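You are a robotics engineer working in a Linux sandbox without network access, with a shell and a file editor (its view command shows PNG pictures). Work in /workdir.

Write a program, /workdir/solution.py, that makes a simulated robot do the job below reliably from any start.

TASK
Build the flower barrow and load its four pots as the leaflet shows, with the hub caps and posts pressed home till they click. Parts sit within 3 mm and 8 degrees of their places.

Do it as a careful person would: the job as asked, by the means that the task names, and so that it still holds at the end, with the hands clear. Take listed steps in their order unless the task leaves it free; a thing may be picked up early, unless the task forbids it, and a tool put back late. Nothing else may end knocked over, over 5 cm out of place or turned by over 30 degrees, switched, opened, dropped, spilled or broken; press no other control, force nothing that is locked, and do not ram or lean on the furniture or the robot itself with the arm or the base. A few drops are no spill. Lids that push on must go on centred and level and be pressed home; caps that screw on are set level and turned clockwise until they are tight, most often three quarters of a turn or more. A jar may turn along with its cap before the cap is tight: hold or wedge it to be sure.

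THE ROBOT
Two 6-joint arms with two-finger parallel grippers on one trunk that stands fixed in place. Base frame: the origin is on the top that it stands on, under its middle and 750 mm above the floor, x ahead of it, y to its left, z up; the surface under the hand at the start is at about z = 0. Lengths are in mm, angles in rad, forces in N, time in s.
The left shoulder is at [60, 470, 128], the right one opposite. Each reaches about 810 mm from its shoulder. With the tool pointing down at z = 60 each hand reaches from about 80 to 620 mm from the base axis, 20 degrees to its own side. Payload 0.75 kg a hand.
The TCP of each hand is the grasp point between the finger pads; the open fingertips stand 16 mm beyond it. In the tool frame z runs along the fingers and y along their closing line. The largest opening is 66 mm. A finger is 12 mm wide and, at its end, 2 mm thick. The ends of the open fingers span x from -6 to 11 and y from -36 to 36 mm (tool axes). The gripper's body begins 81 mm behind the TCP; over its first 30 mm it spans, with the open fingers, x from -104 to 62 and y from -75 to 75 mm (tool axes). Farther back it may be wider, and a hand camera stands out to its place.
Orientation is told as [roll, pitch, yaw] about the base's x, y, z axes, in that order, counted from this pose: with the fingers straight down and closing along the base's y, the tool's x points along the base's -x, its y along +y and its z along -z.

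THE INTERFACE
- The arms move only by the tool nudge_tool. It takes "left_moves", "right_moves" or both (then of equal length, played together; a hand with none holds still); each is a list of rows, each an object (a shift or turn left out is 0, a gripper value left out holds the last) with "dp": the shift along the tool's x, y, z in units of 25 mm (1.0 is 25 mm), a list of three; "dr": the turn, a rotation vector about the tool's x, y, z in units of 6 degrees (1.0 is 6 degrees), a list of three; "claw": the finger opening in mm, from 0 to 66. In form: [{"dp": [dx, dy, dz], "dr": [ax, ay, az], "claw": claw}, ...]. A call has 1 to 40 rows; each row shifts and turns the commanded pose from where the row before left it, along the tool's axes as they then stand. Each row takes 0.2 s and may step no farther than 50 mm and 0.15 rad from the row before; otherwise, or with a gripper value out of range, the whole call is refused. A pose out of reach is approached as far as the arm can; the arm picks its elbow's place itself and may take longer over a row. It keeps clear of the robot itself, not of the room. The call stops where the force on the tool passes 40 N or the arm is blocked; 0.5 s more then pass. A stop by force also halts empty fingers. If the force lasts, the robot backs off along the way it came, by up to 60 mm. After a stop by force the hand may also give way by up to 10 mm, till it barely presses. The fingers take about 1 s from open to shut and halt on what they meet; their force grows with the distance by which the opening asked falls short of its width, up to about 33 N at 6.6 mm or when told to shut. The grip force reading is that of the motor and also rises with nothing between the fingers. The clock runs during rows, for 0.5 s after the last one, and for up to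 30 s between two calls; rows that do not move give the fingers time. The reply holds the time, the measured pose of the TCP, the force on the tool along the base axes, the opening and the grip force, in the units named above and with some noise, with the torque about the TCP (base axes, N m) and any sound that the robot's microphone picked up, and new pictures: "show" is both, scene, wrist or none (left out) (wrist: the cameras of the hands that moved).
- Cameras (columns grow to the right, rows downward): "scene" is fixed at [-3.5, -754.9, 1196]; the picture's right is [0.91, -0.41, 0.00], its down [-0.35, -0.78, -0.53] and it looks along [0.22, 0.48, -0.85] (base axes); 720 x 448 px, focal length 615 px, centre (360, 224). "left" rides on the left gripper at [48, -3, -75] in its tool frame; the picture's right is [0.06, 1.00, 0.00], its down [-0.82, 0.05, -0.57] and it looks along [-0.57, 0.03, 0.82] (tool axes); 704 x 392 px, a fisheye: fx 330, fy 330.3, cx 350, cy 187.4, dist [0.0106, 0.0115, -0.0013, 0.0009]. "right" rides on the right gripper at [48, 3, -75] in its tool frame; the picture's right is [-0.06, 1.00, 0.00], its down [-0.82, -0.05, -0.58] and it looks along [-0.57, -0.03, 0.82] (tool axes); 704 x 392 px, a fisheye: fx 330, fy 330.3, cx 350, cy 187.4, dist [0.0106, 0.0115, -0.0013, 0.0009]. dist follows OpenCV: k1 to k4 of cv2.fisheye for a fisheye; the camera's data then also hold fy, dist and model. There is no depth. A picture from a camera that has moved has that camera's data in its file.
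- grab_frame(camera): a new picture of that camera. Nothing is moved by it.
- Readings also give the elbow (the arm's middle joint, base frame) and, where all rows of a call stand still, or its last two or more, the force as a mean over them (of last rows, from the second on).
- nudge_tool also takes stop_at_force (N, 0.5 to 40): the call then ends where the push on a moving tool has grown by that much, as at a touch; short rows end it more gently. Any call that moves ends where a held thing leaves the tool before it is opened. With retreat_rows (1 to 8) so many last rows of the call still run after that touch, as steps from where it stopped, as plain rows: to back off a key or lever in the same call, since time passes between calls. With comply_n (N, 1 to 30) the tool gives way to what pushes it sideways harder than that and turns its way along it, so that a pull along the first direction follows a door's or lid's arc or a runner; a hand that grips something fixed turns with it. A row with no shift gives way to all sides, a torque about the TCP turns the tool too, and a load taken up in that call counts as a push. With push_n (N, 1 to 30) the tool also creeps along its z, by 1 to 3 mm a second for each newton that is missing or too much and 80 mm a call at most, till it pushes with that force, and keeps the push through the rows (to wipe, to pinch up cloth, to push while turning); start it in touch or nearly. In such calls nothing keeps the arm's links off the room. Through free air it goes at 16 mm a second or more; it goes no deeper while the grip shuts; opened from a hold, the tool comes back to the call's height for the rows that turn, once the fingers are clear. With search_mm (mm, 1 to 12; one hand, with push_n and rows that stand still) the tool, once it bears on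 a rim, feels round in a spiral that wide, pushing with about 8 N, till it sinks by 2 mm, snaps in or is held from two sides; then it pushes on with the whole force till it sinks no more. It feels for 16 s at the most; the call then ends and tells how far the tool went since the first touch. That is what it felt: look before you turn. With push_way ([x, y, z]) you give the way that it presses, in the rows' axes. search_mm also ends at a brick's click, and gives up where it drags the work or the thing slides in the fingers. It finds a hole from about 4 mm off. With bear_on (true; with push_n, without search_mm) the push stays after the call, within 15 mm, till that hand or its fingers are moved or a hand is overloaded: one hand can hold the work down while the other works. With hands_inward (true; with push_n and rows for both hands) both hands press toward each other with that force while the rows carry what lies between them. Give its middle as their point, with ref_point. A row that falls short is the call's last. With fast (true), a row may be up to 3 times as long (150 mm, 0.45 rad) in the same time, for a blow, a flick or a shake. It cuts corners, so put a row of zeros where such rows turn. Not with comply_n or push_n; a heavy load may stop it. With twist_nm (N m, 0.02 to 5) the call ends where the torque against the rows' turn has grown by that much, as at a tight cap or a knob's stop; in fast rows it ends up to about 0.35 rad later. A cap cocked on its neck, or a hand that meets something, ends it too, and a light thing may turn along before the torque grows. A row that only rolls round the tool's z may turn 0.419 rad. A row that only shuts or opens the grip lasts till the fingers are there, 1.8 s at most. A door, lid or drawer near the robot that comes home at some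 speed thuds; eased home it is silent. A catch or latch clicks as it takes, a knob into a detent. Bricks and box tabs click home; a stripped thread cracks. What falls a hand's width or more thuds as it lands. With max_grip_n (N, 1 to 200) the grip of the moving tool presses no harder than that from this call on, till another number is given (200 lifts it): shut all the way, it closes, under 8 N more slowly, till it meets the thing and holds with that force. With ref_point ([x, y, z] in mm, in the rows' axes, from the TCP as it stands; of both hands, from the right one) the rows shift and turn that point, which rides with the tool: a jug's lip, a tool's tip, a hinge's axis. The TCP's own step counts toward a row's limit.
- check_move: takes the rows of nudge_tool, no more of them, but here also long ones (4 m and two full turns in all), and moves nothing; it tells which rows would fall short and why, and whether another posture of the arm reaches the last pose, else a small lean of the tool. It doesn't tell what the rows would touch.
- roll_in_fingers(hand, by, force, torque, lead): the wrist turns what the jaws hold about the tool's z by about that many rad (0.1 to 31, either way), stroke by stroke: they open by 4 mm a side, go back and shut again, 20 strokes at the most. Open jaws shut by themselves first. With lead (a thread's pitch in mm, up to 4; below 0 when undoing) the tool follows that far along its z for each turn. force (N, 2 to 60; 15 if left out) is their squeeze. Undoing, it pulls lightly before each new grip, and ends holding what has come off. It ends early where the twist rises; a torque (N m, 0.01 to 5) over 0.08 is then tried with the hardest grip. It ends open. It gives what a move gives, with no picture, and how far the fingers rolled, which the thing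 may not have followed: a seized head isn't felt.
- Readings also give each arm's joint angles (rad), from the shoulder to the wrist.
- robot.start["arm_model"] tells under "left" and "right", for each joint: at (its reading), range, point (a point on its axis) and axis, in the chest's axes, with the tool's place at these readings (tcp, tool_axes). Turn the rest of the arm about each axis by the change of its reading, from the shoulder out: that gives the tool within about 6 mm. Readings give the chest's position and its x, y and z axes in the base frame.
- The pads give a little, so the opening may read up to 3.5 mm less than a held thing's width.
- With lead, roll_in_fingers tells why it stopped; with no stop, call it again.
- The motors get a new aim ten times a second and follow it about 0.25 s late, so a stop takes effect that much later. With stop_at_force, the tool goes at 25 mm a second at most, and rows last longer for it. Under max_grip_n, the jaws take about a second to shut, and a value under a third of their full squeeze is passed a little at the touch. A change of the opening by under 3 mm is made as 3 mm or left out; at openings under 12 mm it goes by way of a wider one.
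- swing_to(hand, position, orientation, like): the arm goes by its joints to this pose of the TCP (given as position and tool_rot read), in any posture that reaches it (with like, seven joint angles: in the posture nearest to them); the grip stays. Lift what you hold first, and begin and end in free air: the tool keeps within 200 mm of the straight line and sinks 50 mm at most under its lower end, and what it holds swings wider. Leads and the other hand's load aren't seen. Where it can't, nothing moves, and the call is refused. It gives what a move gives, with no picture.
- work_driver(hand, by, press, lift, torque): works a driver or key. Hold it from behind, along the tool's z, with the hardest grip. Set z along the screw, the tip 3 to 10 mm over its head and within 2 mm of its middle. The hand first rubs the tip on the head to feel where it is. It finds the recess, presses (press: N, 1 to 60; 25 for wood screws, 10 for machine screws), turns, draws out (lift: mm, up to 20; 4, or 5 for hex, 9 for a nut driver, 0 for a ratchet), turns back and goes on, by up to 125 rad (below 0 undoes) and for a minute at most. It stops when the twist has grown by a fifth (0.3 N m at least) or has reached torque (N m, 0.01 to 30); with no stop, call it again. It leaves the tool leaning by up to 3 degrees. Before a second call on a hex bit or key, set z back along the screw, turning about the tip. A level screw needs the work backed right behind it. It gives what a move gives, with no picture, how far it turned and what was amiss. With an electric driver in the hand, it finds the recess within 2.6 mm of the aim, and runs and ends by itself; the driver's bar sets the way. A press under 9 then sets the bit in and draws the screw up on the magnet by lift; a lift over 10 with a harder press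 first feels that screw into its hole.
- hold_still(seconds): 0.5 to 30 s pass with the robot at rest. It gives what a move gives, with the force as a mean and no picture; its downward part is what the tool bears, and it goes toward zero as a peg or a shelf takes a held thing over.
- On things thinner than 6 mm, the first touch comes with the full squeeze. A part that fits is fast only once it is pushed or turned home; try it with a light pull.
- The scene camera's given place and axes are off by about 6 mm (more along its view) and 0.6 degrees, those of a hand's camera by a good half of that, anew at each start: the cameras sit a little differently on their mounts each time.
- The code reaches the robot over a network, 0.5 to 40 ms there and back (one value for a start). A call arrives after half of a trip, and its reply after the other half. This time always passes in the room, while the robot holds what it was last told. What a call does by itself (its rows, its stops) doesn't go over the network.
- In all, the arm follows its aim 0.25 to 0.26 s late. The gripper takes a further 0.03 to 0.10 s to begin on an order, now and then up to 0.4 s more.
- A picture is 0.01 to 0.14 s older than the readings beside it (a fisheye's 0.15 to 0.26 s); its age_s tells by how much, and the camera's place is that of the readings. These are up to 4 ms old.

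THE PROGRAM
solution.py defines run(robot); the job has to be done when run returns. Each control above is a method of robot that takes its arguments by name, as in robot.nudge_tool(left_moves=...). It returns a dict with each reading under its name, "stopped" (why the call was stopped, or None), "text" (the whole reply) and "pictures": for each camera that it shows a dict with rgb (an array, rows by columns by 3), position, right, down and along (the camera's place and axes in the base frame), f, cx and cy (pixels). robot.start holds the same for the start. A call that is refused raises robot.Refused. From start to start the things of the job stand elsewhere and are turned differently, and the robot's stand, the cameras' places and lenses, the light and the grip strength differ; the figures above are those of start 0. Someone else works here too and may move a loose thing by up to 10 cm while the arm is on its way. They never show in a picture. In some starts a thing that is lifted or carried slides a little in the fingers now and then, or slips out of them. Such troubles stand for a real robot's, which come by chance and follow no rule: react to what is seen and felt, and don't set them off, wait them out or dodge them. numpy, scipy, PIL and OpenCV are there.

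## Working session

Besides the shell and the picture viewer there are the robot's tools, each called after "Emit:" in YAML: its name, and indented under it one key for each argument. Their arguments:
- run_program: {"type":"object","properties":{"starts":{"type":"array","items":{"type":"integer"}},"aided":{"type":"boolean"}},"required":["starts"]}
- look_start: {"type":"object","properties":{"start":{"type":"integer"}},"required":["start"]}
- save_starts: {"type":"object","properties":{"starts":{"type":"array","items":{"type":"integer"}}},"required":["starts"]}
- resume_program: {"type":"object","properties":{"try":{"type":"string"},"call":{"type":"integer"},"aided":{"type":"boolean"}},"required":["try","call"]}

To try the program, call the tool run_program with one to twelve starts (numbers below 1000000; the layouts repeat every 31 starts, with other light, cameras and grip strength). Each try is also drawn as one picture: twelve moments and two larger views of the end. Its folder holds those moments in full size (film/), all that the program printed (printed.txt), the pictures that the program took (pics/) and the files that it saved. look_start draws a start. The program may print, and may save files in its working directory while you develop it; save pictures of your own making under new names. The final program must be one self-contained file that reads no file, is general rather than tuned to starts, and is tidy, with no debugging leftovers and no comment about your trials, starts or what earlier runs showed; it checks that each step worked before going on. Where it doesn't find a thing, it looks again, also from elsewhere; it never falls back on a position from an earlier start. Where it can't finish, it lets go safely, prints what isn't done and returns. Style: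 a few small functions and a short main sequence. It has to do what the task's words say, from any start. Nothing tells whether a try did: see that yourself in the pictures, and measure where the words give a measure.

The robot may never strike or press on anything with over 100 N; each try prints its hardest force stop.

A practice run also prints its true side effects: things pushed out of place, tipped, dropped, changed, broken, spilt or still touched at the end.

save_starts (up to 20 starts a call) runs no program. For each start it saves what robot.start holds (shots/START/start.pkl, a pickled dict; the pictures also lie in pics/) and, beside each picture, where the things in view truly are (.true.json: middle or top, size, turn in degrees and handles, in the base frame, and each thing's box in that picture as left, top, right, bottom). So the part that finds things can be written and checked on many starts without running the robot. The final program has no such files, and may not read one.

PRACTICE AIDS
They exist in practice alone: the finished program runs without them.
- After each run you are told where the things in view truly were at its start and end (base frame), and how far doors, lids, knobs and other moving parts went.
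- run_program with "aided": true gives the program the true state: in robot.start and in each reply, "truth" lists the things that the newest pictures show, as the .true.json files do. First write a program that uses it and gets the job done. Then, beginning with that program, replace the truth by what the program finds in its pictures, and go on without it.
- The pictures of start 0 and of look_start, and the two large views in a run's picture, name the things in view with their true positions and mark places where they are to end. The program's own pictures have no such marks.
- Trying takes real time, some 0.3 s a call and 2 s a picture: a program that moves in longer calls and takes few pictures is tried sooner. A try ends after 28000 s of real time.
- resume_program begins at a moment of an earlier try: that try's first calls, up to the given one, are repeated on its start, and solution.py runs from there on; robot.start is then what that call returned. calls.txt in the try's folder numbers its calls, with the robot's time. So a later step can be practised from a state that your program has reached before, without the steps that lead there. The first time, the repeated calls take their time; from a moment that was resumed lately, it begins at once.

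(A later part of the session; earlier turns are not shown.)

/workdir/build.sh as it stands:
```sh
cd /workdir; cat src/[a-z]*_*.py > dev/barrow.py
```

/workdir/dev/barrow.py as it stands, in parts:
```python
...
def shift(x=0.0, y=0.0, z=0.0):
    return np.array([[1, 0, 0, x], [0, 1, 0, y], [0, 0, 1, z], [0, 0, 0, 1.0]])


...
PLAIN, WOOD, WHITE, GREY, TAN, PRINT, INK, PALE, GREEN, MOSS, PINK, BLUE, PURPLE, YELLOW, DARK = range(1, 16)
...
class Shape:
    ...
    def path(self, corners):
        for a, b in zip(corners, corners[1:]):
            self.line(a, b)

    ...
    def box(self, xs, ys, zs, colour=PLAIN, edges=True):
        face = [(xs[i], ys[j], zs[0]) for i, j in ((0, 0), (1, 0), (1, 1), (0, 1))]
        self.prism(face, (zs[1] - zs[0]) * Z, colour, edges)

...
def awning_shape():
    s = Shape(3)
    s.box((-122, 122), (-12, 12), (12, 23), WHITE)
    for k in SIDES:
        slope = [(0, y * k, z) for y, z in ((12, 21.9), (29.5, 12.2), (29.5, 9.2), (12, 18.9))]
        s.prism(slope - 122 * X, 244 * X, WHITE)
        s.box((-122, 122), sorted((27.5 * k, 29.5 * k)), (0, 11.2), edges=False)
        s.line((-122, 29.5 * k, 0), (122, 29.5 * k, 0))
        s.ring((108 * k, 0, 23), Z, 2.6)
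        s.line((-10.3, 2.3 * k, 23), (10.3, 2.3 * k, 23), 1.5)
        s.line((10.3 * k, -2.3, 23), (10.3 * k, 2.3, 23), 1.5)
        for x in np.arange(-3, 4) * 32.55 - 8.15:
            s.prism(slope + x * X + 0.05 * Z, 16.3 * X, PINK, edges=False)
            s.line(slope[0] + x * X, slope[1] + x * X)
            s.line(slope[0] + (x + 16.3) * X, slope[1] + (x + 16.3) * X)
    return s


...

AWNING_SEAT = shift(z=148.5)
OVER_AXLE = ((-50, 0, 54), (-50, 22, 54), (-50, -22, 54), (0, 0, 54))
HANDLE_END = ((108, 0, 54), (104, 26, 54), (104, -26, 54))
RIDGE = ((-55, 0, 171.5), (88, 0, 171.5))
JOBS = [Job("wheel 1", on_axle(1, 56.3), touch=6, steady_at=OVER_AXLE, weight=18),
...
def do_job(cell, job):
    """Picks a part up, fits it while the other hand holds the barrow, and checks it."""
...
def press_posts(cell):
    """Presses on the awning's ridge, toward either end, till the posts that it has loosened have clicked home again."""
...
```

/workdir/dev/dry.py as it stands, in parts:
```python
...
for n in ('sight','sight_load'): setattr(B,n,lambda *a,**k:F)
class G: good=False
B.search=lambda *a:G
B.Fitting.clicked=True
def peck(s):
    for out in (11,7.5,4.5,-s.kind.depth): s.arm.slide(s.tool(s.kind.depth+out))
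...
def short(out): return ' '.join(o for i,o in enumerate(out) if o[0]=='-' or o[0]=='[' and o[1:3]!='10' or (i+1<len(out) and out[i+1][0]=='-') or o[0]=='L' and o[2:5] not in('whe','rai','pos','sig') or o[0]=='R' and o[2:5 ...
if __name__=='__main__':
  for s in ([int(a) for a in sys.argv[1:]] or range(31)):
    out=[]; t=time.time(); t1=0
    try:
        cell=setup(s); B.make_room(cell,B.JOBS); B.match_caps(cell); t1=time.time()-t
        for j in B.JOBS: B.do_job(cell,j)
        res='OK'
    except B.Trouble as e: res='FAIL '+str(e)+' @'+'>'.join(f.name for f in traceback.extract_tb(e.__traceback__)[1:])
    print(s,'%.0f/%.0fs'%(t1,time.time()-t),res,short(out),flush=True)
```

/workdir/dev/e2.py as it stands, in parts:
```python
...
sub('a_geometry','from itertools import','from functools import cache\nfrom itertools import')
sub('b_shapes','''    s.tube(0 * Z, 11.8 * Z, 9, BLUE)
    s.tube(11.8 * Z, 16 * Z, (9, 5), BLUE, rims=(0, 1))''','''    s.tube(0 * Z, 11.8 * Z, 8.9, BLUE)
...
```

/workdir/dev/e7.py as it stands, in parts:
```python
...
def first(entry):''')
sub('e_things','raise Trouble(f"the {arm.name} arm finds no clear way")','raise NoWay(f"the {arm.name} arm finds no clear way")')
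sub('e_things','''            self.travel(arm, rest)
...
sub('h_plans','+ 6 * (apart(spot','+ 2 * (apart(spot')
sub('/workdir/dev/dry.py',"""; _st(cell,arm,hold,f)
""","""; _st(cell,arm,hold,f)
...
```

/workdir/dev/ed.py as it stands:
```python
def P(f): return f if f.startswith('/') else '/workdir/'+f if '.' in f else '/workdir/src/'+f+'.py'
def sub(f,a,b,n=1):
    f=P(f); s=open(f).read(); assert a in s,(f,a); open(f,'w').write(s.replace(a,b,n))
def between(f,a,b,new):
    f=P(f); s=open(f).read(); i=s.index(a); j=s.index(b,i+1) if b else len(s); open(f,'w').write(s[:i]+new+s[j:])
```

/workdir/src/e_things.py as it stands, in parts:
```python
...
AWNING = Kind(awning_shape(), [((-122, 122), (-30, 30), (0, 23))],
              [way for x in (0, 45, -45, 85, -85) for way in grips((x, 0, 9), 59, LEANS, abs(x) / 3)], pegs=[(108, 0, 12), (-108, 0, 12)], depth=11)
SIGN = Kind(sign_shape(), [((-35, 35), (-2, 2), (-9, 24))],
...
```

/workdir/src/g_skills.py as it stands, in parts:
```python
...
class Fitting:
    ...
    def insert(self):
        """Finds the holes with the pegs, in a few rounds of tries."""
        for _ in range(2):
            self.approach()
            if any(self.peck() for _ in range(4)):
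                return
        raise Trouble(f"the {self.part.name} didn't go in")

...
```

```bash
cd /workdir; python - <<'E'
import sys; sys.path.insert(0,'dev')
from ed import *
sub('b_shapes','s.box((-122, 122), (-12, 12), (12, 23), WHITE)','s.box((-122, 122), (-12, 12), (11, 23), WHITE)')
sub('b_shapes','((12, 21.9), (29.5, 12.2), (29.5, 9.2), (12, 18.9))','((12, 22.2), (29.5, 12.3), (29.5, 9.3), (12, 19.2))')
sub('h_plans','AWNING_SEAT = shift(z=148.5)','AWNING_SEAT = shift(z=148.1)')
sub('h_plans','RIDGE = ((-55, 0, 171.5), (88, 0, 171.5))','RIDGE = ((-55, 0, 171), (88, 0, 171))')
sub('e_things','pegs=[(108, 0, 12), (-108, 0, 12)]','pegs=[(108, 0, 11), (-108, 0, 11)]')
sub('dev/dry.py',"class G: good=False\nB.search=lambda *a:G","""class G:
    good=True
    def __init__(s,cell,view,t,*a): s.pose=t.pose
B.search=G; B.sight_rail=lambda *a:True""")
sub('dev/dry.py',"        for j in B.JOBS: B.do_job(cell,j)\n","        for j in B.JOBS: B.do_job(cell,j)\n        B.press_posts(cell)\n")
E
sh build.sh; cd dev; (timeout 280 python dry.py 0 1 2 3 4 5 6 > /tmp/d1.txt 2>&1 &  timeout 280 python dry.py 7 8 9 13 15 17 > /tmp/d2.txt 2>&1; wait); cat /tmp/d1.txt /tmp/d2.txt | cut -c1-330 | head -30
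```

```text
0 9/14s OK L:body ->(230,-10,-30) [-50,0/0] [dy 114] [0,0/38] [dy 46] R:cap1 ->(270,135,0) L:cap1 [-50,0/0] [dy 171] [-50,0/0] [dy 170] [dy 143] [-55,0/20] [88,0/20]
1 9/14s OK L:body ->(230,-10,-30) [0,0/38] [dy 144] [0,0/38] [dy 46] L:cap1 [-50,0/0] [dy 171] [-50,0/0] [dy 170] [dy 143] [-55,0/20] [88,0/20]
2 9/14s OK R:yellowpot ->(120,-215,0) R:body ->(230,10,165) R:wheel1 [0,0/38] [dy 103] [0,0/38] [dy 105] [-50,0/0] [dy 250] R:cap2 ->(370,135,0) L:cap2 [-50,0/0] [dy 215] [dy 71] [-55,0/20] [88,0/20]
3 10/14s OK R:bluepot ->(320,-340,0) R:cap2 ->(320,-215,0) L:body ->(230,10,-150) [0,0/38] [dy 46] [0,0/38] [dy 144] [-50,0/0] [dy 185] L:cap2 [-50,0/20] [dy 199] [dy 143] [-55,0/20] [88,0/20]
4 8/13s OK R:body ->(230,-10,0) [0,0/38] [dy 150] R:wheel2 [0,0/38] [dy 150] L:cap1 [-50,0/0] [dy 201] [-50,0/0] [dy 198] [dy 79] [-55,0/20] [88,0/20]
5 8/14s OK R:bluepot ->(420,-290,0) R:cap1 ->(195,-340,0) R:body ->(190,-50,-30) [0,0/38] [dy 144] R:wheel2 [0,0/38] [dy 57] R:cap1 ->(170,160,0) L:cap1 [-50,0/0] [dy 171] [-50,0/0] [dy 159] [dy 143] R:sign [-55,0/20] [88,0/0]
6 8/13s OK R:cap1 ->(245,-190,0) R:body ->(230,-10,-30) [0,0/38] [dy 144] [0,0/38] [dy 46] L:cap1 [-50,0/0] [dy 209] [-50,0/0] [dy 170] [dy 143] [-55,0/20] [88,0/20]
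7 8/14s OK R:body ->(210,-10,150) R:wheel1 [0,0/38] [dy 144] R:wheel2 [0,0/38] [dy 46] [-50,0/20] [dy 192] L:cap2 [-50,0/0] [dy 201] [dy -51] [-55,0/20] [88,0/20]
8 11/16s OK R:cap2 ->(195,-215,0) R:body ->(230,-10,-165) R:wheel1 [0,0/38] [dy 107] [0,0/38] [dy 103] [-50,0/0] [dy 192] L:cap2 [-50,0/0] [dy 208] [dy 101] [-55,0/20] [88,0/20]
9 25/31s OK L:body ->(210,-10,-14) [0,0/38] [dy 182] [0,0/38] [dy -4] R:cap1 ->(120,160,0) L:cap1 [-50,0/0] [dy 183] [-50,0/0] [dy 168] [dy 74] [-55,0/20] [88,0/20]
13 8/14s OK L:body ->(210,10,-14) [0,0/38] [dy 182] [0,0/38] [dy -4] R:cap1 ->(220,160,0) L:cap1 [-50,0/0] [dy 183] [-50,0/0] [dy 168] [dy 74] [-55,0/20] [88,0/20]
15 12/16s OK R:bluepot ->(170,-265,0) R:body ->(310,-30,180) R:wheel1 [0,0/38] [dy 56] [0,0/38] [dy 56] [-50,0/20] [dy 267] L:cap2 [-50,0/0] [dy 264] R:rail2 R:post1 [dy 0] R:sign [-55,0/20] [88,0/20]
17 9/14s OK R:purplepot ->(195,-290,0) R:body ->(230,-10,-30) [-50,0/0] [dy 114] [0,0/38] [dy 46] R:cap1 ->(195,185,0) L:cap1 [-50,0/0] [dy 171] [-50,0/0] [dy 170] [dy 143] [-55,0/20] [88,0/20]
```

```bash
cd /workdir; cp -r src src_023
```

```text
(no output)
```

Emit:
run_program:
  starts: [1,2,5,7,9,13,15,17,18,22,23,24]
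  aided: true

```text
start 1: the program ran to its end; ended at 1231 s after 590 calls; force stops 0; side effects: none; picture: runs/023_start1/film.png
truly, at the start (base frame, mm): barrow body middle [353.0, 11.0, 27.0], turned 132.0 degrees; pink wheel middle [391.0, 317.0, 37.0], turned -78.0 degrees; picket rail middle [249.0, 247.0, 28.0], turned -78.0 degrees; pink wheel middle [408.0, 233.0, 37.0], turned -78.0 degrees; picket rail middle [293.0, 256.0, 28.0], turned -78.0 degrees; white flower pot middle [416.0, -464.0, 25.0], turned -160.0 degrees; blue flower pot middle [201.0, -404.0, 25.0], turned 80.0 degrees; yellow flower pot middle [235.0, -318.0, 25.0], turned -172.0 degrees; purple flower pot middle [254.0, -247.0, 25.0], turned 85.0 degrees; striped awning middle [418.0, -325.0, 12.0], turned -15.0 degrees; shop sign middle [358.0, 216.0, 28.0], turned -78.0 degrees; hub cap middle [178.0, 164.0, 8.0], turned 112.0 degrees; awning post middle [336.0, 321.0, 74.0], turned -78.0 degrees; hub cap middle [178.0, -162.0, 8.0], turned 137.0 degrees; awning post middle [347.0, 267.0, 74.0], turned -78.0 degrees; drilled block middle [323.0, 262.0, 10.0], turned -78.0 degrees
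truly, at the end (base frame, mm): barrow body middle [246.0, -22.0, 27.0], turned -34.0 degrees; pink wheel middle [152.0, -26.0, 29.0], turned -34.0 degrees; picket rail middle [211.0, -37.0, 62.0], turned 146.0 degrees; pink wheel middle [214.0, 67.0, 29.0], turned 146.0 degrees; picket rail middle [246.0, 16.0, 62.0], turned 146.0 degrees; white flower pot middle [167.0, 30.0, 70.0], turned -159.0 degrees; blue flower pot middle [208.0, 3.0, 70.0], turned -164.0 degrees; yellow flower pot middle [249.0, -25.0, 70.0], turned -172.0 degrees; purple flower pot middle [290.0, -52.0, 70.0], turned 85.0 degrees; striped awning middle [228.0, -10.0, 160.0], turned -34.0 degrees; shop sign middle [229.0, -10.0, 179.0], turned 146.0 degrees; hub cap middle [221.0, 78.0, 30.0], turned 146.0 degrees; awning post middle [319.0, -70.0, 108.0], turned -153.0 degrees; hub cap middle [145.0, -37.0, 30.0], turned -34.0 degrees; awning post middle [139.0, 50.0, 108.0], turned -79.0 degrees; drilled block middle [324.0, 259.0, 10.0], turned -77.0 degrees
END | jobs 14 failed [] calls 590 looks 133 t 1231 real 1369 cpu 44
pecks WWCCWBYPRRPPAS
troubles ["206:cap 2 isn't where it was", "407:rail 1 isn't home"]

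start 2: the program ran to its end; ended at 1298 s after 609 calls; force stops 0; side effects: none; picture: runs/023_start2/film.png
truly, at the start (base frame, mm): barrow body middle [334.0, -77.0, 27.0], turned -73.0 degrees; pink wheel middle [318.0, 231.0, 37.0], turned -116.0 degrees; picket rail middle [163.0, 261.0, 28.0], turned -116.0 degrees; pink wheel middle [280.0, 154.0, 37.0], turned -116.0 degrees; picket rail middle [203.0, 242.0, 28.0], turned -116.0 degrees; white flower pot middle [237.0, -509.0, 25.0], turned -62.0 degrees; blue flower pot middle [126.0, -108.0, 25.0], turned -173.0 degrees; yellow flower pot middle [210.0, -19.0, 25.0], turned -166.0 degrees; purple flower pot middle [182.0, -305.0, 25.0], turned -29.0 degrees; striped awning middle [395.0, -370.0, 12.0], turned -90.0 degrees; shop sign middle [230.0, 171.0, 28.0], turned -116.0 degrees; hub cap middle [280.0, -388.0, 8.0], turned -132.0 degrees; awning post middle [277.0, 267.0, 74.0], turned -116.0 degrees; hub cap middle [110.0, -362.0, 8.0], turned -28.0 degrees; awning post middle [253.0, 218.0, 74.0], turned -116.0 degrees; drilled block middle [230.0, 229.0, 10.0], turned -116.0 degrees
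truly, at the end (base frame, mm): barrow body middle [213.0, 12.0, 27.0], turned 165.0 degrees; pink wheel middle [302.0, 47.0, 29.0], turned 165.0 degrees; picket rail middle [242.0, 38.0, 62.0], turned 165.0 degrees; pink wheel middle [272.0, -62.0, 29.0], turned 165.0 degrees; picket rail middle [225.0, -24.0, 62.0], turned 165.0 degrees; white flower pot middle [306.0, -14.0, 70.0], turned 111.0 degrees; blue flower pot middle [257.0, 0.0, 70.0], turned -166.0 degrees; yellow flower pot middle [210.0, 13.0, 70.0], turned -117.0 degrees; purple flower pot middle [161.0, 25.0, 70.0], turned 160.0 degrees; striped awning middle [234.0, 6.0, 160.0], turned -15.0 degrees; shop sign middle [233.0, 6.0, 179.0], turned -15.0 degrees; hub cap middle [305.0, 59.0, 30.0], turned 165.0 degrees; awning post middle [129.0, 35.0, 108.0], turned -61.0 degrees; hub cap middle [269.0, -74.0, 30.0], turned -15.0 degrees; awning post middle [338.0, -22.0, 108.0], turned -90.0 degrees; little flower pot middle [275.0, 455.0, 19.0], turned -90.0 degrees
END | jobs 14 failed [] calls 609 looks 132 t 1298 real 1463 cpu 40
pecks WWCCWBYPRRPPAS
troubles []

start 5: the program ran to its end; ended at 1399 s after 674 calls; force stops 0; side effects: none; picture: runs/023_start5/film.png
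truly, at the start (base frame, mm): barrow body middle [229.0, -165.0, 27.0], turned 0.0 degrees; pink wheel middle [418.0, 120.0, 37.0], turned -95.0 degrees; picket rail middle [262.0, 93.0, 28.0], turned -95.0 degrees; pink wheel middle [410.0, 34.0, 37.0], turned -95.0 degrees; picket rail middle [307.0, 89.0, 28.0], turned -95.0 degrees; white flower pot middle [220.0, -248.0, 25.0], turned -119.0 degrees; blue flower pot middle [281.0, -85.0, 25.0], turned 100.0 degrees; yellow flower pot middle [82.0, -291.0, 25.0], turned -122.0 degrees; purple flower pot middle [370.0, -70.0, 25.0], turned 82.0 degrees; striped awning middle [327.0, -416.0, 12.0], turned -79.0 degrees; shop sign middle [357.0, 32.0, 28.0], turned -95.0 degrees; hub cap middle [213.0, -64.0, 8.0], turned 89.0 degrees; awning post middle [366.0, 139.0, 74.0], turned -95.0 degrees; hub cap middle [225.0, -449.0, 8.0], turned -107.0 degrees; awning post middle [361.0, 84.0, 74.0], turned -95.0 degrees; drilled block middle [337.0, 86.0, 10.0], turned -95.0 degrees
truly, at the end (base frame, mm): barrow body middle [206.0, -66.0, 27.0], turned -18.0 degrees; pink wheel middle [116.0, -96.0, 29.0], turned 162.0 degrees; pink wheel middle [151.0, 11.0, 29.0], turned -18.0 degrees; picket rail middle [195.0, -29.0, 62.0], turned 162.0 degrees; white flower pot middle [114.0, -37.0, 70.0], turned -117.0 degrees; blue flower pot middle [162.0, -52.0, 70.0], turned 3.0 degrees; yellow flower pot middle [209.0, -67.0, 70.0], turned 134.0 degrees; purple flower pot middle [256.0, -82.0, 70.0], turned -29.0 degrees; striped awning middle [186.0, -59.0, 160.0], turned -18.0 degrees; shop sign middle [185.0, -58.0, 179.0], turned -18.0 degrees; hub cap middle [155.0, 24.0, 30.0], turned 162.0 degrees; awning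 post middle [288.0, -92.0, 108.0], turned -81.0 degrees; hub cap middle [112.0, -108.0, 30.0], turned -18.0 degrees; awning post middle [83.0, -26.0, 108.0], turned 164.0 degrees; little flower pot middle [275.0, 405.0, 19.0], turned -90.0 degrees; round stepping stone middle [195.0, 420.0, 9.0], turned -90.0 degrees
CLICKS sign 3
END | jobs 14 failed [] calls 674 looks 144 t 1399 real 1481 cpu 47
pecks WWCCWBYPRRPPAS
troubles ["9:left hand's views of the body don't agree", "497:rail 2 isn't home"]

start 7: the program ran to its end; ended at 1242 s after 582 calls; force stops 0; side effects: none; picture: runs/023_start7/film.png
truly, at the start (base frame, mm): barrow body middle [267.0, -83.0, 27.0], turned -97.0 degrees; pink wheel middle [316.0, 225.0, 37.0], turned -96.0 degrees; picket rail middle [160.0, 200.0, 28.0], turned -96.0 degrees; pink wheel middle [308.0, 140.0, 37.0], turned -96.0 degrees; picket rail middle [205.0, 196.0, 28.0], turned -96.0 degrees; white flower pot middle [161.0, -171.0, 25.0], turned -121.0 degrees; blue flower pot middle [184.0, -318.0, 25.0], turned -76.0 degrees; yellow flower pot middle [303.0, -378.0, 25.0], turned 105.0 degrees; purple flower pot middle [219.0, -474.0, 25.0], turned 80.0 degrees; striped awning middle [500.0, -339.0, 12.0], turned -94.0 degrees; shop sign middle [254.0, 139.0, 28.0], turned -96.0 degrees; hub cap middle [360.0, -464.0, 8.0], turned 96.0 degrees; awning post middle [265.0, 245.0, 74.0], turned -96.0 degrees; hub cap middle [252.0, -255.0, 8.0], turned -99.0 degrees; awning post middle [260.0, 190.0, 74.0], turned -96.0 degrees; flower barrow leaflet middle [492.0, 41.0, 133.0], turned -87.0 degrees
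truly, at the end (base frame, mm): barrow body middle [199.0, -13.0, 27.0], turned 149.0 degrees; pink wheel middle [292.0, -3.0, 29.0], turned 149.0 degrees; picket rail middle [233.0, 4.0, 62.0], turned 149.0 degrees; pink wheel middle [235.0, -101.0, 29.0], turned 149.0 degrees; picket rail middle [200.0, -51.0, 62.0], turned 150.0 degrees; white flower pot middle [281.0, -63.0, 70.0], turned -118.0 degrees; blue flower pot middle [238.0, -37.0, 70.0], turned 20.0 degrees; yellow flower pot middle [195.0, -12.0, 70.0], turned 113.0 degrees; purple flower pot middle [152.0, 14.0, 70.0], turned 37.0 degrees; striped awning middle [216.0, -24.0, 160.0], turned 149.0 degrees; shop sign middle [216.0, -24.0, 179.0], turned -31.0 degrees; hub cap middle [229.0, -111.0, 30.0], turned -31.0 degrees; awning post middle [124.0, 31.0, 108.0], turned -120.0 degrees; hub cap middle [299.0, 8.0, 30.0], turned -31.0 degrees; awning post middle [310.0, -79.0, 109.0], turned 151.0 degrees; little flower pot middle [325.0, 505.0, 19.0], turned -90.0 degrees
CLICKS sign 3
END | jobs 14 failed [] calls 582 looks 129 t 1242 real 1448 cpu 38
pecks WWCCWBYPRRPPAS
troubles []

start 9: the program ran to its end; ended at 1754 s after 829 calls; force stops 0; side effects: none; picture: runs/023_start9/film.png
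truly, at the start (base frame, mm): barrow body middle [250.0, -26.0, 27.0], turned 2.0 degrees; pink wheel middle [361.0, 247.0, 37.0], turned -55.0 degrees; picket rail middle [259.0, 127.0, 28.0], turned -55.0 degrees; pink wheel middle [410.0, 177.0, 37.0], turned -55.0 degrees; picket rail middle [296.0, 153.0, 28.0], turned -55.0 degrees; white flower pot middle [365.0, -516.0, 25.0], turned -141.0 degrees; blue flower pot middle [188.0, -122.0, 25.0], turned -3.0 degrees; yellow flower pot middle [111.0, -191.0, 25.0], turned -132.0 degrees; purple flower pot middle [203.0, -312.0, 25.0], turned 6.0 degrees; striped awning middle [397.0, -255.0, 12.0], turned -77.0 degrees; shop sign middle [370.0, 141.0, 28.0], turned -55.0 degrees; hub cap middle [326.0, -415.0, 8.0], turned 22.0 degrees; awning post middle [309.0, 229.0, 74.0], turned -55.0 degrees; hub cap middle [227.0, -525.0, 8.0], turned 157.0 degrees; awning post middle [341.0, 184.0, 74.0], turned -55.0 degrees; drilled block middle [320.0, 170.0, 10.0], turned -55.0 degrees
truly, at the end (base frame, mm): barrow body middle [200.0, -28.0, 27.0], turned 136.0 degrees; pink wheel middle [294.0, -40.0, 29.0], turned 136.0 degrees; picket rail middle [237.0, -19.0, 62.0], turned -44.0 degrees; pink wheel middle [216.0, -121.0, 29.0], turned -44.0 degrees; picket rail middle [193.0, -65.0, 62.0], turned 136.0 degrees; white flower pot middle [269.0, -95.0, 70.0], turned 145.0 degrees; blue flower pot middle [233.0, -61.0, 70.0], turned -172.0 degrees; yellow flower pot middle [197.0, -26.0, 70.0], turned -126.0 degrees; purple flower pot middle [162.0, 9.0, 70.0], turned 12.0 degrees; striped awning middle [214.0, -42.0, 160.0], turned -44.0 degrees; shop sign middle [215.0, -42.0, 179.0], turned -44.0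 degrees; hub cap middle [207.0, -130.0, 30.0], turned -44.0 degrees; awning post middle [137.0, 32.0, 108.0], turned -88.0 degrees; hub cap middle [302.0, -31.0, 30.0], turned -44.0 degrees; awning post middle [293.0, -117.0, 108.0], turned -30.0 degrees; drilled block middle [320.0, 171.0, 10.0], turned -55.0 degrees
END | jobs 14 failed [] calls 829 looks 175 t 1754 real 2078 cpu 67
pecks WWCCWBYPRRppppppppPPAS
troubles ["87:body isn't where it was", "604:post 1 didn't go in", "625:body isn't where it was", "648:body isn't where it was", "671:body isn't where it was", "693:body isn't where it was"]

start 13: the program ran to its end; ended at 1296 s after 656 calls; force stops 0; side effects: none; picture: runs/023_start13/film.png
truly, at the start (base frame, mm): barrow body middle [230.0, 37.0, 27.0], turned -105.0 degrees; pink wheel middle [383.0, 353.0, 37.0], turned -97.0 degrees; picket rail middle [226.0, 331.0, 28.0], turned -97.0 degrees; pink wheel middle [373.0, 268.0, 37.0], turned -97.0 degrees; picket rail middle [271.0, 326.0, 28.0], turned -97.0 degrees; white flower pot middle [52.0, -228.0, 25.0], turned 65.0 degrees; blue flower pot middle [412.0, -90.0, 25.0], turned -31.0 degrees; yellow flower pot middle [96.0, -148.0, 25.0], turned -143.0 degrees; purple flower pot middle [334.0, -298.0, 25.0], turned 17.0 degrees; striped awning middle [506.0, -337.0, 12.0], turned 24.0 degrees; shop sign middle [320.0, 268.0, 28.0], turned -97.0 degrees; hub cap middle [185.0, -330.0, 8.0], turned -97.0 degrees; awning post middle [332.0, 374.0, 74.0], turned -97.0 degrees; hub cap middle [198.0, -413.0, 8.0], turned -86.0 degrees; awning post middle [326.0, 319.0, 74.0], turned -97.0 degrees; drilled block middle [301.0, 322.0, 10.0], turned -97.0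 degrees
truly, at the end (base frame, mm): barrow body middle [248.0, 4.0, 27.0], turned -19.0 degrees; pink wheel middle [157.0, -23.0, 29.0], turned -19.0 degrees; picket rail middle [217.0, -19.0, 62.0], turned -20.0 degrees; pink wheel middle [195.0, 83.0, 29.0], turned -19.0 degrees; picket rail middle [239.0, 41.0, 62.0], turned -20.0 degrees; white flower pot middle [157.0, 36.0, 70.0], turned 63.0 degrees; blue flower pot middle [204.0, 19.0, 70.0], turned -28.0 degrees; yellow flower pot middle [251.0, 3.0, 70.0], turned -150.0 degrees; purple flower pot middle [298.0, -14.0, 70.0], turned 17.0 degrees; striped awning middle [228.0, 11.0, 160.0], turned 161.0 degrees; shop sign middle [228.0, 11.0, 179.0], turned 161.0 degrees; hub cap middle [199.0, 95.0, 30.0], turned -20.0 degrees; awning post middle [330.0, -25.0, 108.0], turned -170.0 degrees; hub cap middle [153.0, -35.0, 30.0], turned -20.0 degrees; awning post middle [126.0, 47.0, 108.0], turned -170.0 degrees; drilled block middle [301.0, 322.0, 10.0], turned -97.0 degrees
END | jobs 14 failed [] calls 656 looks 139 t 1296 real 1457 cpu 44
pecks WWCCWBYPRrrrrRPPAS
troubles []

start 15: the program ran to its end; ended at 2146 s after 1065 calls; force stops 0; side effects: none; picture: runs/023_start15/film.png
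truly, at the start (base frame, mm): barrow body middle [357.0, -79.0, 27.0], turned -174.0 degrees; pink wheel middle [304.0, 171.0, 37.0], turned -107.0 degrees; picket rail middle [146.0, 178.0, 28.0], turned -107.0 degrees; pink wheel middle [279.0, 89.0, 37.0], turned -107.0 degrees; picket rail middle [189.0, 165.0, 28.0], turned -107.0 degrees; white flower pot middle [276.0, -286.0, 25.0], turned 145.0 degrees; blue flower pot middle [111.0, -60.0, 25.0], turned -80.0 degrees; yellow flower pot middle [246.0, -187.0, 25.0], turned 78.0 degrees; purple flower pot middle [376.0, -442.0, 25.0], turned 176.0 degrees; striped awning middle [545.0, -273.0, 12.0], turned 174.0 degrees; shop sign middle [227.0, 99.0, 28.0], turned -107.0 degrees; hub cap middle [177.0, -117.0, 8.0], turned 66.0 degrees; awning post middle [258.0, 201.0, 74.0], turned -107.0 degrees; hub cap middle [313.0, -162.0, 8.0], turned 84.0 degrees; awning post middle [242.0, 148.0, 74.0], turned -107.0 degrees; drilled block middle [218.0, 156.0, 10.0], turned -107.0 degrees
truly, at the end (base frame, mm): barrow body middle [321.0, -42.0, 27.0], turned -177.0 degrees; pink wheel middle [394.0, 18.0, 29.0], turned -177.0 degrees; picket rail middle [341.0, -9.0, 62.0], turned -177.0 degrees; pink wheel middle [400.0, -95.0, 29.0], turned -177.0 degrees; picket rail middle [344.0, -73.0, 62.0], turned 3.0 degrees; white flower pot middle [417.0, -37.0, 70.0], turned -109.0 degrees; blue flower pot middle [367.0, -39.0, 70.0], turned 108.0 degrees; yellow flower pot middle [318.0, -42.0, 70.0], turned 70.0 degrees; purple flower pot middle [268.0, -44.0, 70.0], turned 126.0 degrees; striped awning middle [342.0, -41.0, 160.0], turned -177.0 degrees; shop sign middle [342.0, -42.0, 179.0], turned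 -177.0 degrees; hub cap middle [394.0, 31.0, 30.0], turned 3.0 degrees; awning post middle [234.0, -46.0, 109.0], turned 121.0 degrees; hub cap middle [239.0, -420.0, 8.0], turned 116.0 degrees; awning post middle [450.0, -36.0, 108.0], turned -146.0 degrees; flower barrow leaflet middle [627.0, 15.0, 133.0], turned -91.0 degrees
CLICKS cap 1 0
CLICKS awning 3
END | jobs 13 failed ['cap 1'] calls 1065 looks 212 t 2146 real 2313 cpu 80
pecks WWcccCcccccccccccccCWBYPRRPPAS
troubles ["74:fingers didn't close on the body", '216:right hand would meet the table', "307:cap 1 isn't home", "439:cap 1 didn't go in", '502:right hand would meet the table', '567:right hand would meet the table', '581:e is no room to work on the barrow', '590:e is no room to work on the barrow', '828:rail 2 lies askew in the fingers', "884:body isn't where it was"]

start 17: the program ran to its end; ended at 1251 s after 608 calls; force stops 0; side effects: none; picture: runs/023_start17/film.png
truly, at the start (base frame, mm): barrow body middle [331.0, -43.0, 27.0], turned 80.0 degrees; pink wheel middle [338.0, 410.0, 37.0], turned -54.0 degrees; picket rail middle [239.0, 287.0, 28.0], turned -54.0 degrees; pink wheel middle [389.0, 341.0, 37.0], turned -54.0 degrees; picket rail middle [275.0, 314.0, 28.0], turned -54.0 degrees; white flower pot middle [63.0, -84.0, 25.0], turned 11.0 degrees; blue flower pot middle [410.0, -263.0, 25.0], turned -110.0 degrees; yellow flower pot middle [281.0, -235.0, 25.0], turned 53.0 degrees; purple flower pot middle [177.0, -41.0, 25.0], turned 119.0 degrees; striped awning middle [424.0, -400.0, 12.0], turned -2.0 degrees; shop sign middle [350.0, 304.0, 28.0], turned -54.0 degrees; hub cap middle [424.0, -147.0, 8.0], turned 60.0 degrees; awning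 post middle [287.0, 390.0, 74.0], turned -54.0 degrees; hub cap middle [103.0, -199.0, 8.0], turned 12.0 degrees; awning post middle [319.0, 346.0, 74.0], turned -54.0 degrees; flower barrow leaflet middle [560.0, 95.0, 133.0], turned -92.0 degrees
truly, at the end (base frame, mm): barrow body middle [246.0, -10.0, 27.0], turned -32.0 degrees; pink wheel middle [152.0, -17.0, 29.0], turned 148.0 degrees; picket rail middle [211.0, -25.0, 62.0], turned 148.0 degrees; pink wheel middle [212.0, 78.0, 29.0], turned 148.0 degrees; picket rail middle [245.0, 29.0, 62.0], turned 148.0 degrees; white flower pot middle [165.0, 41.0, 70.0], turned 21.0 degrees; blue flower pot middle [207.0, 15.0, 70.0], turned -115.0 degrees; yellow flower pot middle [249.0, -12.0, 70.0], turned 49.0 degrees; purple flower pot middle [291.0, -38.0, 70.0], turned -176.0 degrees; striped awning middle [228.0, 1.0, 160.0], turned -32.0 degrees; shop sign middle [228.0, 1.0, 179.0], turned 148.0 degrees; hub cap middle [218.0, 89.0, 30.0], turned 148.0 degrees; awning post middle [320.0, -56.0, 108.0], turned -153.0 degrees; hub cap middle [145.0, -28.0, 30.0], turned -32.0 degrees; awning post middle [137.0, 59.0, 109.0], turned -46.0 degrees; drilled block middle [298.0, 331.0, 10.0], turned -54.0 degrees
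CLICKS sign 3
END | jobs 14 failed [] calls 608 looks 128 t 1251 real 1374 cpu 38
pecks WWCCWBYPRRPPAS
troubles []

start 18: the program ran to its end; ended at 1471 s after 732 calls; force stops 0; side effects: none; picture: runs/023_start18/film.png
truly, at the start (base frame, mm): barrow body middle [405.0, -33.0, 27.0], turned 91.0 degrees; pink wheel middle [321.0, 266.0, 37.0], turned -110.0 degrees; picket rail middle [163.0, 280.0, 28.0], turned -110.0 degrees; pink wheel middle [291.0, 185.0, 37.0], turned -110.0 degrees; picket rail middle [205.0, 265.0, 28.0], turned -110.0 degrees; white flower pot middle [537.0, -325.0, 25.0], turned -161.0 degrees; blue flower pot middle [143.0, 16.0, 25.0], turned -121.0 degrees; yellow flower pot middle [212.0, -441.0, 25.0], turned 151.0 degrees; purple flower pot middle [257.0, -185.0, 25.0], turned 71.0 degrees; striped awning middle [436.0, -339.0, 12.0], turned -88.0 degrees; shop sign middle [239.0, 197.0, 28.0], turned -110.0 degrees; hub cap middle [149.0, -225.0, 8.0], turned -139.0 degrees; awning post middle [276.0, 298.0, 74.0], turned -110.0 degrees; hub cap middle [196.0, -160.0, 8.0], turned 92.0 degrees; awning post middle [257.0, 246.0, 74.0], turned -110.0 degrees; drilled block middle [234.0, 255.0, 10.0], turned -110.0 degrees
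truly, at the end (base frame, mm): barrow body middle [211.0, 14.0, 27.0], turned 163.0 degrees; pink wheel middle [300.0, 46.0, 29.0], turned 163.0 degrees; picket rail middle [240.0, 38.0, 62.0], turned 163.0 degrees; pink wheel middle [267.0, -62.0, 29.0], turned 163.0 degrees; picket rail middle [221.0, -22.0, 62.0], turned 163.0 degrees; white flower pot middle [302.0, -14.0, 70.0], turned 120.0 degrees; blue flower pot middle [254.0, 0.0, 70.0], turned 134.0 degrees; yellow flower pot middle [207.0, 15.0, 70.0], turned -75.0 degrees; purple flower pot middle [160.0, 29.0, 70.0], turned 72.0 degrees; striped awning middle [231.0, 8.0, 160.0], turned 163.0 degrees; shop sign middle [230.0, 8.0, 179.0], turned -17.0 degrees; hub cap middle [264.0, -74.0, 30.0], turned -17.0 degrees; awning post middle [127.0, 39.0, 108.0], turned -78.0 degrees; hub cap middle [303.0, 58.0, 30.0], turned 163.0 degrees; awning post middle [334.0, -23.0, 109.0], turned -90.0 degrees; drilled block middle [233.0, 254.0, 10.0], turned -110.0 degrees
CLICKS awning 3
END | jobs 14 failed [] calls 732 looks 171 t 1472 real 1698 cpu 50
pecks WWCCWBYPRRPPaaaaaaaaAS
troubles ["175:cap 1 isn't where it was", "617:awning didn't go in"]

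start 22: the program ran to its end; ended at 1299 s after 626 calls; force stops 0; side effects: none; picture: runs/023_start22/film.png
truly, at the start (base frame, mm): barrow body middle [338.0, 73.0, 27.0], turned -5.0 degrees; pink wheel middle [296.0, 357.0, 37.0], turned -56.0 degrees; picket rail middle [191.0, 238.0, 28.0], turned -56.0 degrees; pink wheel middle [344.0, 285.0, 37.0], turned -56.0 degrees; picket rail middle [228.0, 263.0, 28.0], turned -56.0 degrees; white flower pot middle [412.0, -43.0, 25.0], turned -3.0 degrees; blue flower pot middle [289.0, -23.0, 25.0], turned -152.0 degrees; yellow flower pot middle [399.0, -135.0, 25.0], turned 114.0 degrees; purple flower pot middle [169.0, -44.0, 25.0], turned 70.0 degrees; striped awning middle [391.0, -375.0, 12.0], turned -116.0 degrees; shop sign middle [303.0, 250.0, 28.0], turned -56.0 degrees; hub cap middle [281.0, -419.0, 8.0], turned 22.0 degrees; awning post middle [244.0, 340.0, 74.0], turned -56.0 degrees; hub cap middle [216.0, -105.0, 8.0], turned 178.0 degrees; awning post middle [274.0, 294.0, 74.0], turned -56.0 degrees; drilled block middle [253.0, 280.0, 10.0], turned -56.0 degrees
truly, at the end (base frame, mm): barrow body middle [239.0, -34.0, 27.0], turned -34.0 degrees; pink wheel middle [144.0, -37.0, 29.0], turned 146.0 degrees; picket rail middle [203.0, -48.0, 62.0], turned 146.0 degrees; pink wheel middle [208.0, 56.0, 29.0], turned -34.0 degrees; picket rail middle [239.0, 4.0, 62.0], turned 146.0 degrees; white flower pot middle [159.0, 20.0, 70.0], turned -93.0 degrees; blue flower pot middle [200.0, -9.0, 70.0], turned 78.0 degrees; yellow flower pot middle [242.0, -37.0, 70.0], turned 115.0 degrees; purple flower pot middle [283.0, -64.0, 70.0], turned 60.0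 degrees; striped awning middle [221.0, -22.0, 160.0], turned 146.0 degrees; shop sign middle [221.0, -21.0, 179.0], turned 145.0 degrees; hub cap middle [137.0, -48.0, 30.0], turned -34.0 degrees; awning post middle [310.0, -83.0, 109.0], turned -142.0 degrees; awning post middle [132.0, 39.0, 108.0], turned -70.0 degrees; drilled block middle [254.0, 280.0, 10.0], turned -56.0 degrees; little flower pot middle [325.0, 555.0, 19.0], turned -90.0 degrees
CLICKS post 1 2
END | jobs 14 failed [] calls 626 looks 139 t 1299 real 1493 cpu 45
pecks WWcCCWBYPRRPPAS
troubles ['250:cap 1 lies askew in the fingers']

start 23: the program ran to its end; ended at 1978 s after 851 calls; force stops 0; side effects: none; picture: runs/023_start23/film.png
truly, at the start (base frame, mm): barrow body middle [174.0, 124.0, 27.0], turned 177.0 degrees; pink wheel middle [315.0, 355.0, 37.0], turned -76.0 degrees; picket rail middle [176.0, 279.0, 28.0], turned -76.0 degrees; pink wheel middle [335.0, 271.0, 37.0], turned -76.0 degrees; picket rail middle [220.0, 290.0, 28.0], turned -76.0 degrees; white flower pot middle [263.0, -326.0, 25.0], turned -82.0 degrees; blue flower pot middle [218.0, -19.0, 25.0], turned -15.0 degrees; yellow flower pot middle [202.0, -93.0, 25.0], turned -96.0 degrees; purple flower pot middle [356.0, 16.0, 25.0], turned -149.0 degrees; striped awning middle [418.0, -394.0, 12.0], turned -114.0 degrees; shop sign middle [285.0, 253.0, 28.0], turned -76.0 degrees; hub cap middle [160.0, -246.0, 8.0], turned 44.0 degrees; awning post middle [260.0, 357.0, 74.0], turned -76.0 degrees; hub cap middle [97.0, -325.0, 8.0], turned -16.0 degrees; awning post middle [273.0, 303.0, 74.0], turned -76.0 degrees; drilled block middle [249.0, 297.0, 10.0], turned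 -76.0 degrees
truly, at the end (base frame, mm): barrow body middle [240.0, -19.0, 27.0], turned -31.0 degrees; pink wheel middle [146.0, -27.0, 29.0], turned -31.0 degrees; picket rail middle [205.0, -35.0, 62.0], turned 149.0 degrees; pink wheel middle [205.0, 69.0, 29.0], turned 149.0 degrees; picket rail middle [238.0, 19.0, 62.0], turned 149.0 degrees; white flower pot middle [157.0, 30.0, 70.0], turned -77.0 degrees; blue flower pot middle [201.0, 4.0, 70.0], turned -52.0 degrees; yellow flower pot middle [243.0, -22.0, 70.0], turned -173.0 degrees; purple flower pot middle [285.0, -48.0, 70.0], turned 95.0 degrees; striped awning middle [208.0, -151.0, 12.0], turned -14.0 degrees; shop sign middle [284.0, 254.0, 28.0], turned -75.0 degrees; hub cap middle [211.0, 79.0, 30.0], turned 149.0 degrees; awning post middle [314.0, -65.0, 108.0], turned -61.0 degrees; hub cap middle [139.0, -38.0, 30.0], turned -31.0 degrees; awning post middle [130.0, 48.0, 108.0], turned -77.0 degrees; drilled block middle [247.0, 298.0, 10.0], turned -75.0 degrees
EXC Trouble("the awning can't be found") | jobs 12 failed ['awning'] calls 851 looks 247 t 1978 real 1908 cpu 104
pecks WWCCWBYPRRPP
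troubles ['522:right arm was stopped in row 24 (right hand): ', "567:awning can't be found", "616:awning can't be found", "657:awning can't be found", "702:awning can't be found", "754:awning can't be found", "798:awning can't be found", "851:awning can't be found"]

start 24: the program ran to its end; ended at 1664 s after 763 calls; force stops 0; side effects: none; picture: runs/023_start24/film.png
truly, at the start (base frame, mm): barrow body middle [124.0, -59.0, 27.0], turned 95.0 degrees; pink wheel middle [303.0, 219.0, 37.0], turned -121.0 degrees; picket rail middle [151.0, 262.0, 28.0], turned -121.0 degrees; pink wheel middle [260.0, 145.0, 37.0], turned -121.0 degrees; picket rail middle [190.0, 239.0, 28.0], turned -121.0 degrees; white flower pot middle [16.0, -133.0, 25.0], turned 110.0 degrees; blue flower pot middle [333.0, -83.0, 25.0], turned 167.0 degrees; yellow flower pot middle [179.0, -294.0, 25.0], turned -94.0 degrees; purple flower pot middle [183.0, -380.0, 25.0], turned 61.0 degrees; striped awning middle [348.0, -286.0, 12.0], turned -92.0 degrees; shop sign middle [211.0, 166.0, 28.0], turned -121.0 degrees; hub cap middle [441.0, -362.0, 8.0], turned 43.0 degrees; awning post middle [265.0, 259.0, 74.0], turned -121.0 degrees; hub cap middle [221.0, -176.0, 8.0], turned 77.0 degrees; awning post middle [237.0, 211.0, 74.0], turned -121.0 degrees; drilled block middle [216.0, 224.0, 10.0], turned -121.0 degrees
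truly, at the end (base frame, mm): barrow body middle [238.0, 13.0, 27.0], turned 16.0 degrees; pink wheel middle [180.0, -62.0, 29.0], turned -164.0 degrees; picket rail middle [226.0, -23.0, 62.0], turned -165.0 degrees; pink wheel middle [150.0, 47.0, 29.0], turned 16.0 degrees; picket rail middle [210.0, 38.0, 62.0], turned 16.0 degrees; white flower pot middle [145.0, -13.0, 70.0], turned 86.0 degrees; blue flower pot middle [194.0, 0.0, 70.0], turned 171.0 degrees; yellow flower pot middle [241.0, 13.0, 70.0], turned -98.0 degrees; purple flower pot middle [290.0, 27.0, 70.0], turned -116.0 degrees; striped awning middle [218.0, 8.0, 160.0], turned -165.0 degrees; shop sign middle [217.0, 8.0, 179.0], turned 15.0 degrees; hub cap middle [416.0, -425.0, 8.0], turned -60.0 degrees; awning post middle [322.0, 36.0, 108.0], turned -151.0 degrees; hub cap middle [147.0, 59.0, 30.0], turned -164.0 degrees; awning post middle [114.0, -21.0, 108.0], turned -149.0 degrees; drilled block middle [215.0, 225.0, 10.0], turned -121.0 degrees
CLICKS cap 2 1
END | jobs 13 failed ['cap 2'] calls 762 looks 166 t 1664 real 1867 cpu 106
pecks WWcCCCWBYPRRPPAS
troubles ['215:cap 1 lies askew in the fingers', '246:e is no way to fit the cap 1', '255:e is no way to fit the cap 1', '263:e is no way to fit the cap 1', "357:body isn't where it was", '387:e is no way to fit the cap 2', '396:e is no way to fit the cap 2', '404:e is no way to fit the cap 2', '413:e is no way to fit the cap 2', '422:e is no way to fit the cap 2', '430:e is no way to fit the cap 2']
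```

```bash
cd /workdir; for s in 1 2 5 7 9 13 15 17 18 22 24; do echo "== $s"; awk '/JOB post 1/{p=1} p' runs/023_start$s/log.txt | grep -E "JOB|heard|FORCED|press_posts|steady" | sed -E 's/real.*//; s/!! None//; s/ +/ /g' | cut -c1-70 | awk '{$2="";printf "%s;",$0}' | sed 's/press_posts/pp/g; s/=== JOB//g' | cut -c1-700; echo; done
```

```text
== 1
456   post 1;465  steady right [115.1 0. 68.6] 14;481  heard: snap;495  pp;495   post 2;519  heard: snap;525  pp;525   awning;559  pp;559   sign;590  pp;

== 2
445   post 1;455  steady right [104. 26.5 71. ] 14;476  heard: snap;488  pp;488   post 2;512  heard: snap;518  pp;518   awning;555  pp;555   sign;576  heard: pop, pop;584  pp;586  steady right [-55. 0.5 188. ] 28;593  heard: snap;597  steady right [ 88.3 0.3 188. ] 28;605  heard: snap;

== 5
516   post 1;525  steady right [115.1 0. 68.6] 14;543  heard: snap;559  pp;559   post 2;583  heard: snap;589  pp;589   awning;612  heard: pop, pop;615  heard: snap, snap;619  pp;619   sign;642  heard: pop, pop;643  heard: snap;648  pp;649  steady left [-55. 0.5 188. ] 28;657  heard: pop, snap;659  heard: pop;662  steady right [ 85.5 -2.5 186.5] 28;670  heard: snap;

== 7
420   post 1;431  steady right [106.5 -28.5 69.5] 14;451  heard: snap;463  pp;463   post 2;486  heard: snap;492  pp;492   awning;524  pp;524   sign;547  heard: pop;558  pp;560  steady right [-55. 0.5 188. ] 28;571  steady right [ 87.7 0.3 188. ] 28;578  heard: snap, pop;

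== 9
485   post 1;497  steady left [115.1 0. 68.6] 14;616   post 1;617  steady left [108.5 -0. 71. ] 14;637   post 1;639  steady left [115.1 0. 68.6] 14;662   post 1;663  steady left [104.3 -26.3 71. ] 14;684   post 1;685  steady left [104. -33.1 68.6] 14;708   post 1;709  steady left [112. -0. 71.2] 14;726  heard: snap;738  pp;738   post 2;761  heard: snap;767  pp;767   awning;791  heard: pop;792  heard: snap;794  heard: pop, pop;797  heard: snap, snap;801  pp;801   sign;829  pp;

== 13
495   post 1;505  steady right [115.1 0. 68.6] 14;522  heard: snap;534  pp;534   post 2;556  heard: snap;562  pp;562   awning;598  pp;598   sign;628  heard: pop, pop;629  heard: snap, snap;632  FORCED;632  pp;633  steady right [-55. -0.5 188. ] 28;645  steady right [ 88. -0.5 188. ] 28;656  pp;

== 15
864   post 1;875  steady left [115.1 0. 68.6] 14;897   post 1;898  steady left [112. -0. 71.2] 14;921  heard: snap;933  pp;933   post 2;959  heard: snap;965  pp;965   awning;966  heard: pop;989  heard: pop;999  heard: snap;1002  pp;1003  steady right [-54.7 0.3 188. ] 28;1014  steady right [ 88.3 0.3 188. ] 28;1021  heard: pop, snap;1025   sign;1046  heard: pop;1047  heard: snap;1048  heard: pop;1054  pp;1054  steady right [-55. 9.5 183.9] 28;1061  heard: snap;

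== 17
456   post 1;466  steady right [115.1 0. 68.6] 14;484  heard: snap;496  pp;496   post 2;515  heard: snap;521  pp;521   awning;546  heard: pop;550  heard: snap;553  pp;553   sign;577  heard: pop, pop;583  pp;585  steady right [-55. -0.5 188. ] 28;592  heard: snap;596  steady right [ 93. -5. 185.6] 28;604  heard: pop, snap;

== 18
432   post 1;443  steady right [104. 26.5 71. ] 14;464  heard: snap;476  pp;476   post 2;497  heard: snap;503  pp;503   awning;529  heard: pop;530  heard: snap;540  heard: pop;543  heard: pop;544  heard: snap;628   awning;654  pp;655  steady right [-55. 0.5 188. ] 28;663  heard: pop;664  heard: snap;667  steady left [ 88.3 -0.3 188. ] 28;674  heard: pop, snap;678   sign;704  heard: pop;710  pp;710  steady left [-55. -7.1 185.6] 28;717  heard: snap;719  heard: pop;721  steady left [ 88.3 -0.3 188. ] 28;728  heard: snap;

== 22
473   post 1;482  steady right [115.1 0. 68.6] 14;502  heard: snap;505  heard: pop;506  heard: snap;514  heard: pop;514  pp;514   post 2;539  heard: snap;545  pp;545   awning;566  heard: pop;567  heard: snap;576  pp;576   sign;605  heard: pop;613  pp;615  steady right [-55. -0.5 188. ] 28;622  heard: snap;

== 24
622   post 1;632  steady right [104. -33.1 68.6] 14;655  heard: snap;667  pp;667   post 2;688  heard: snap;694  pp;694   awning;719  heard: pop;720  heard: snap;722  heard: pop, pop;725  heard: snap;726  heard: snap;729  pp;729   sign;762  pp;
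```

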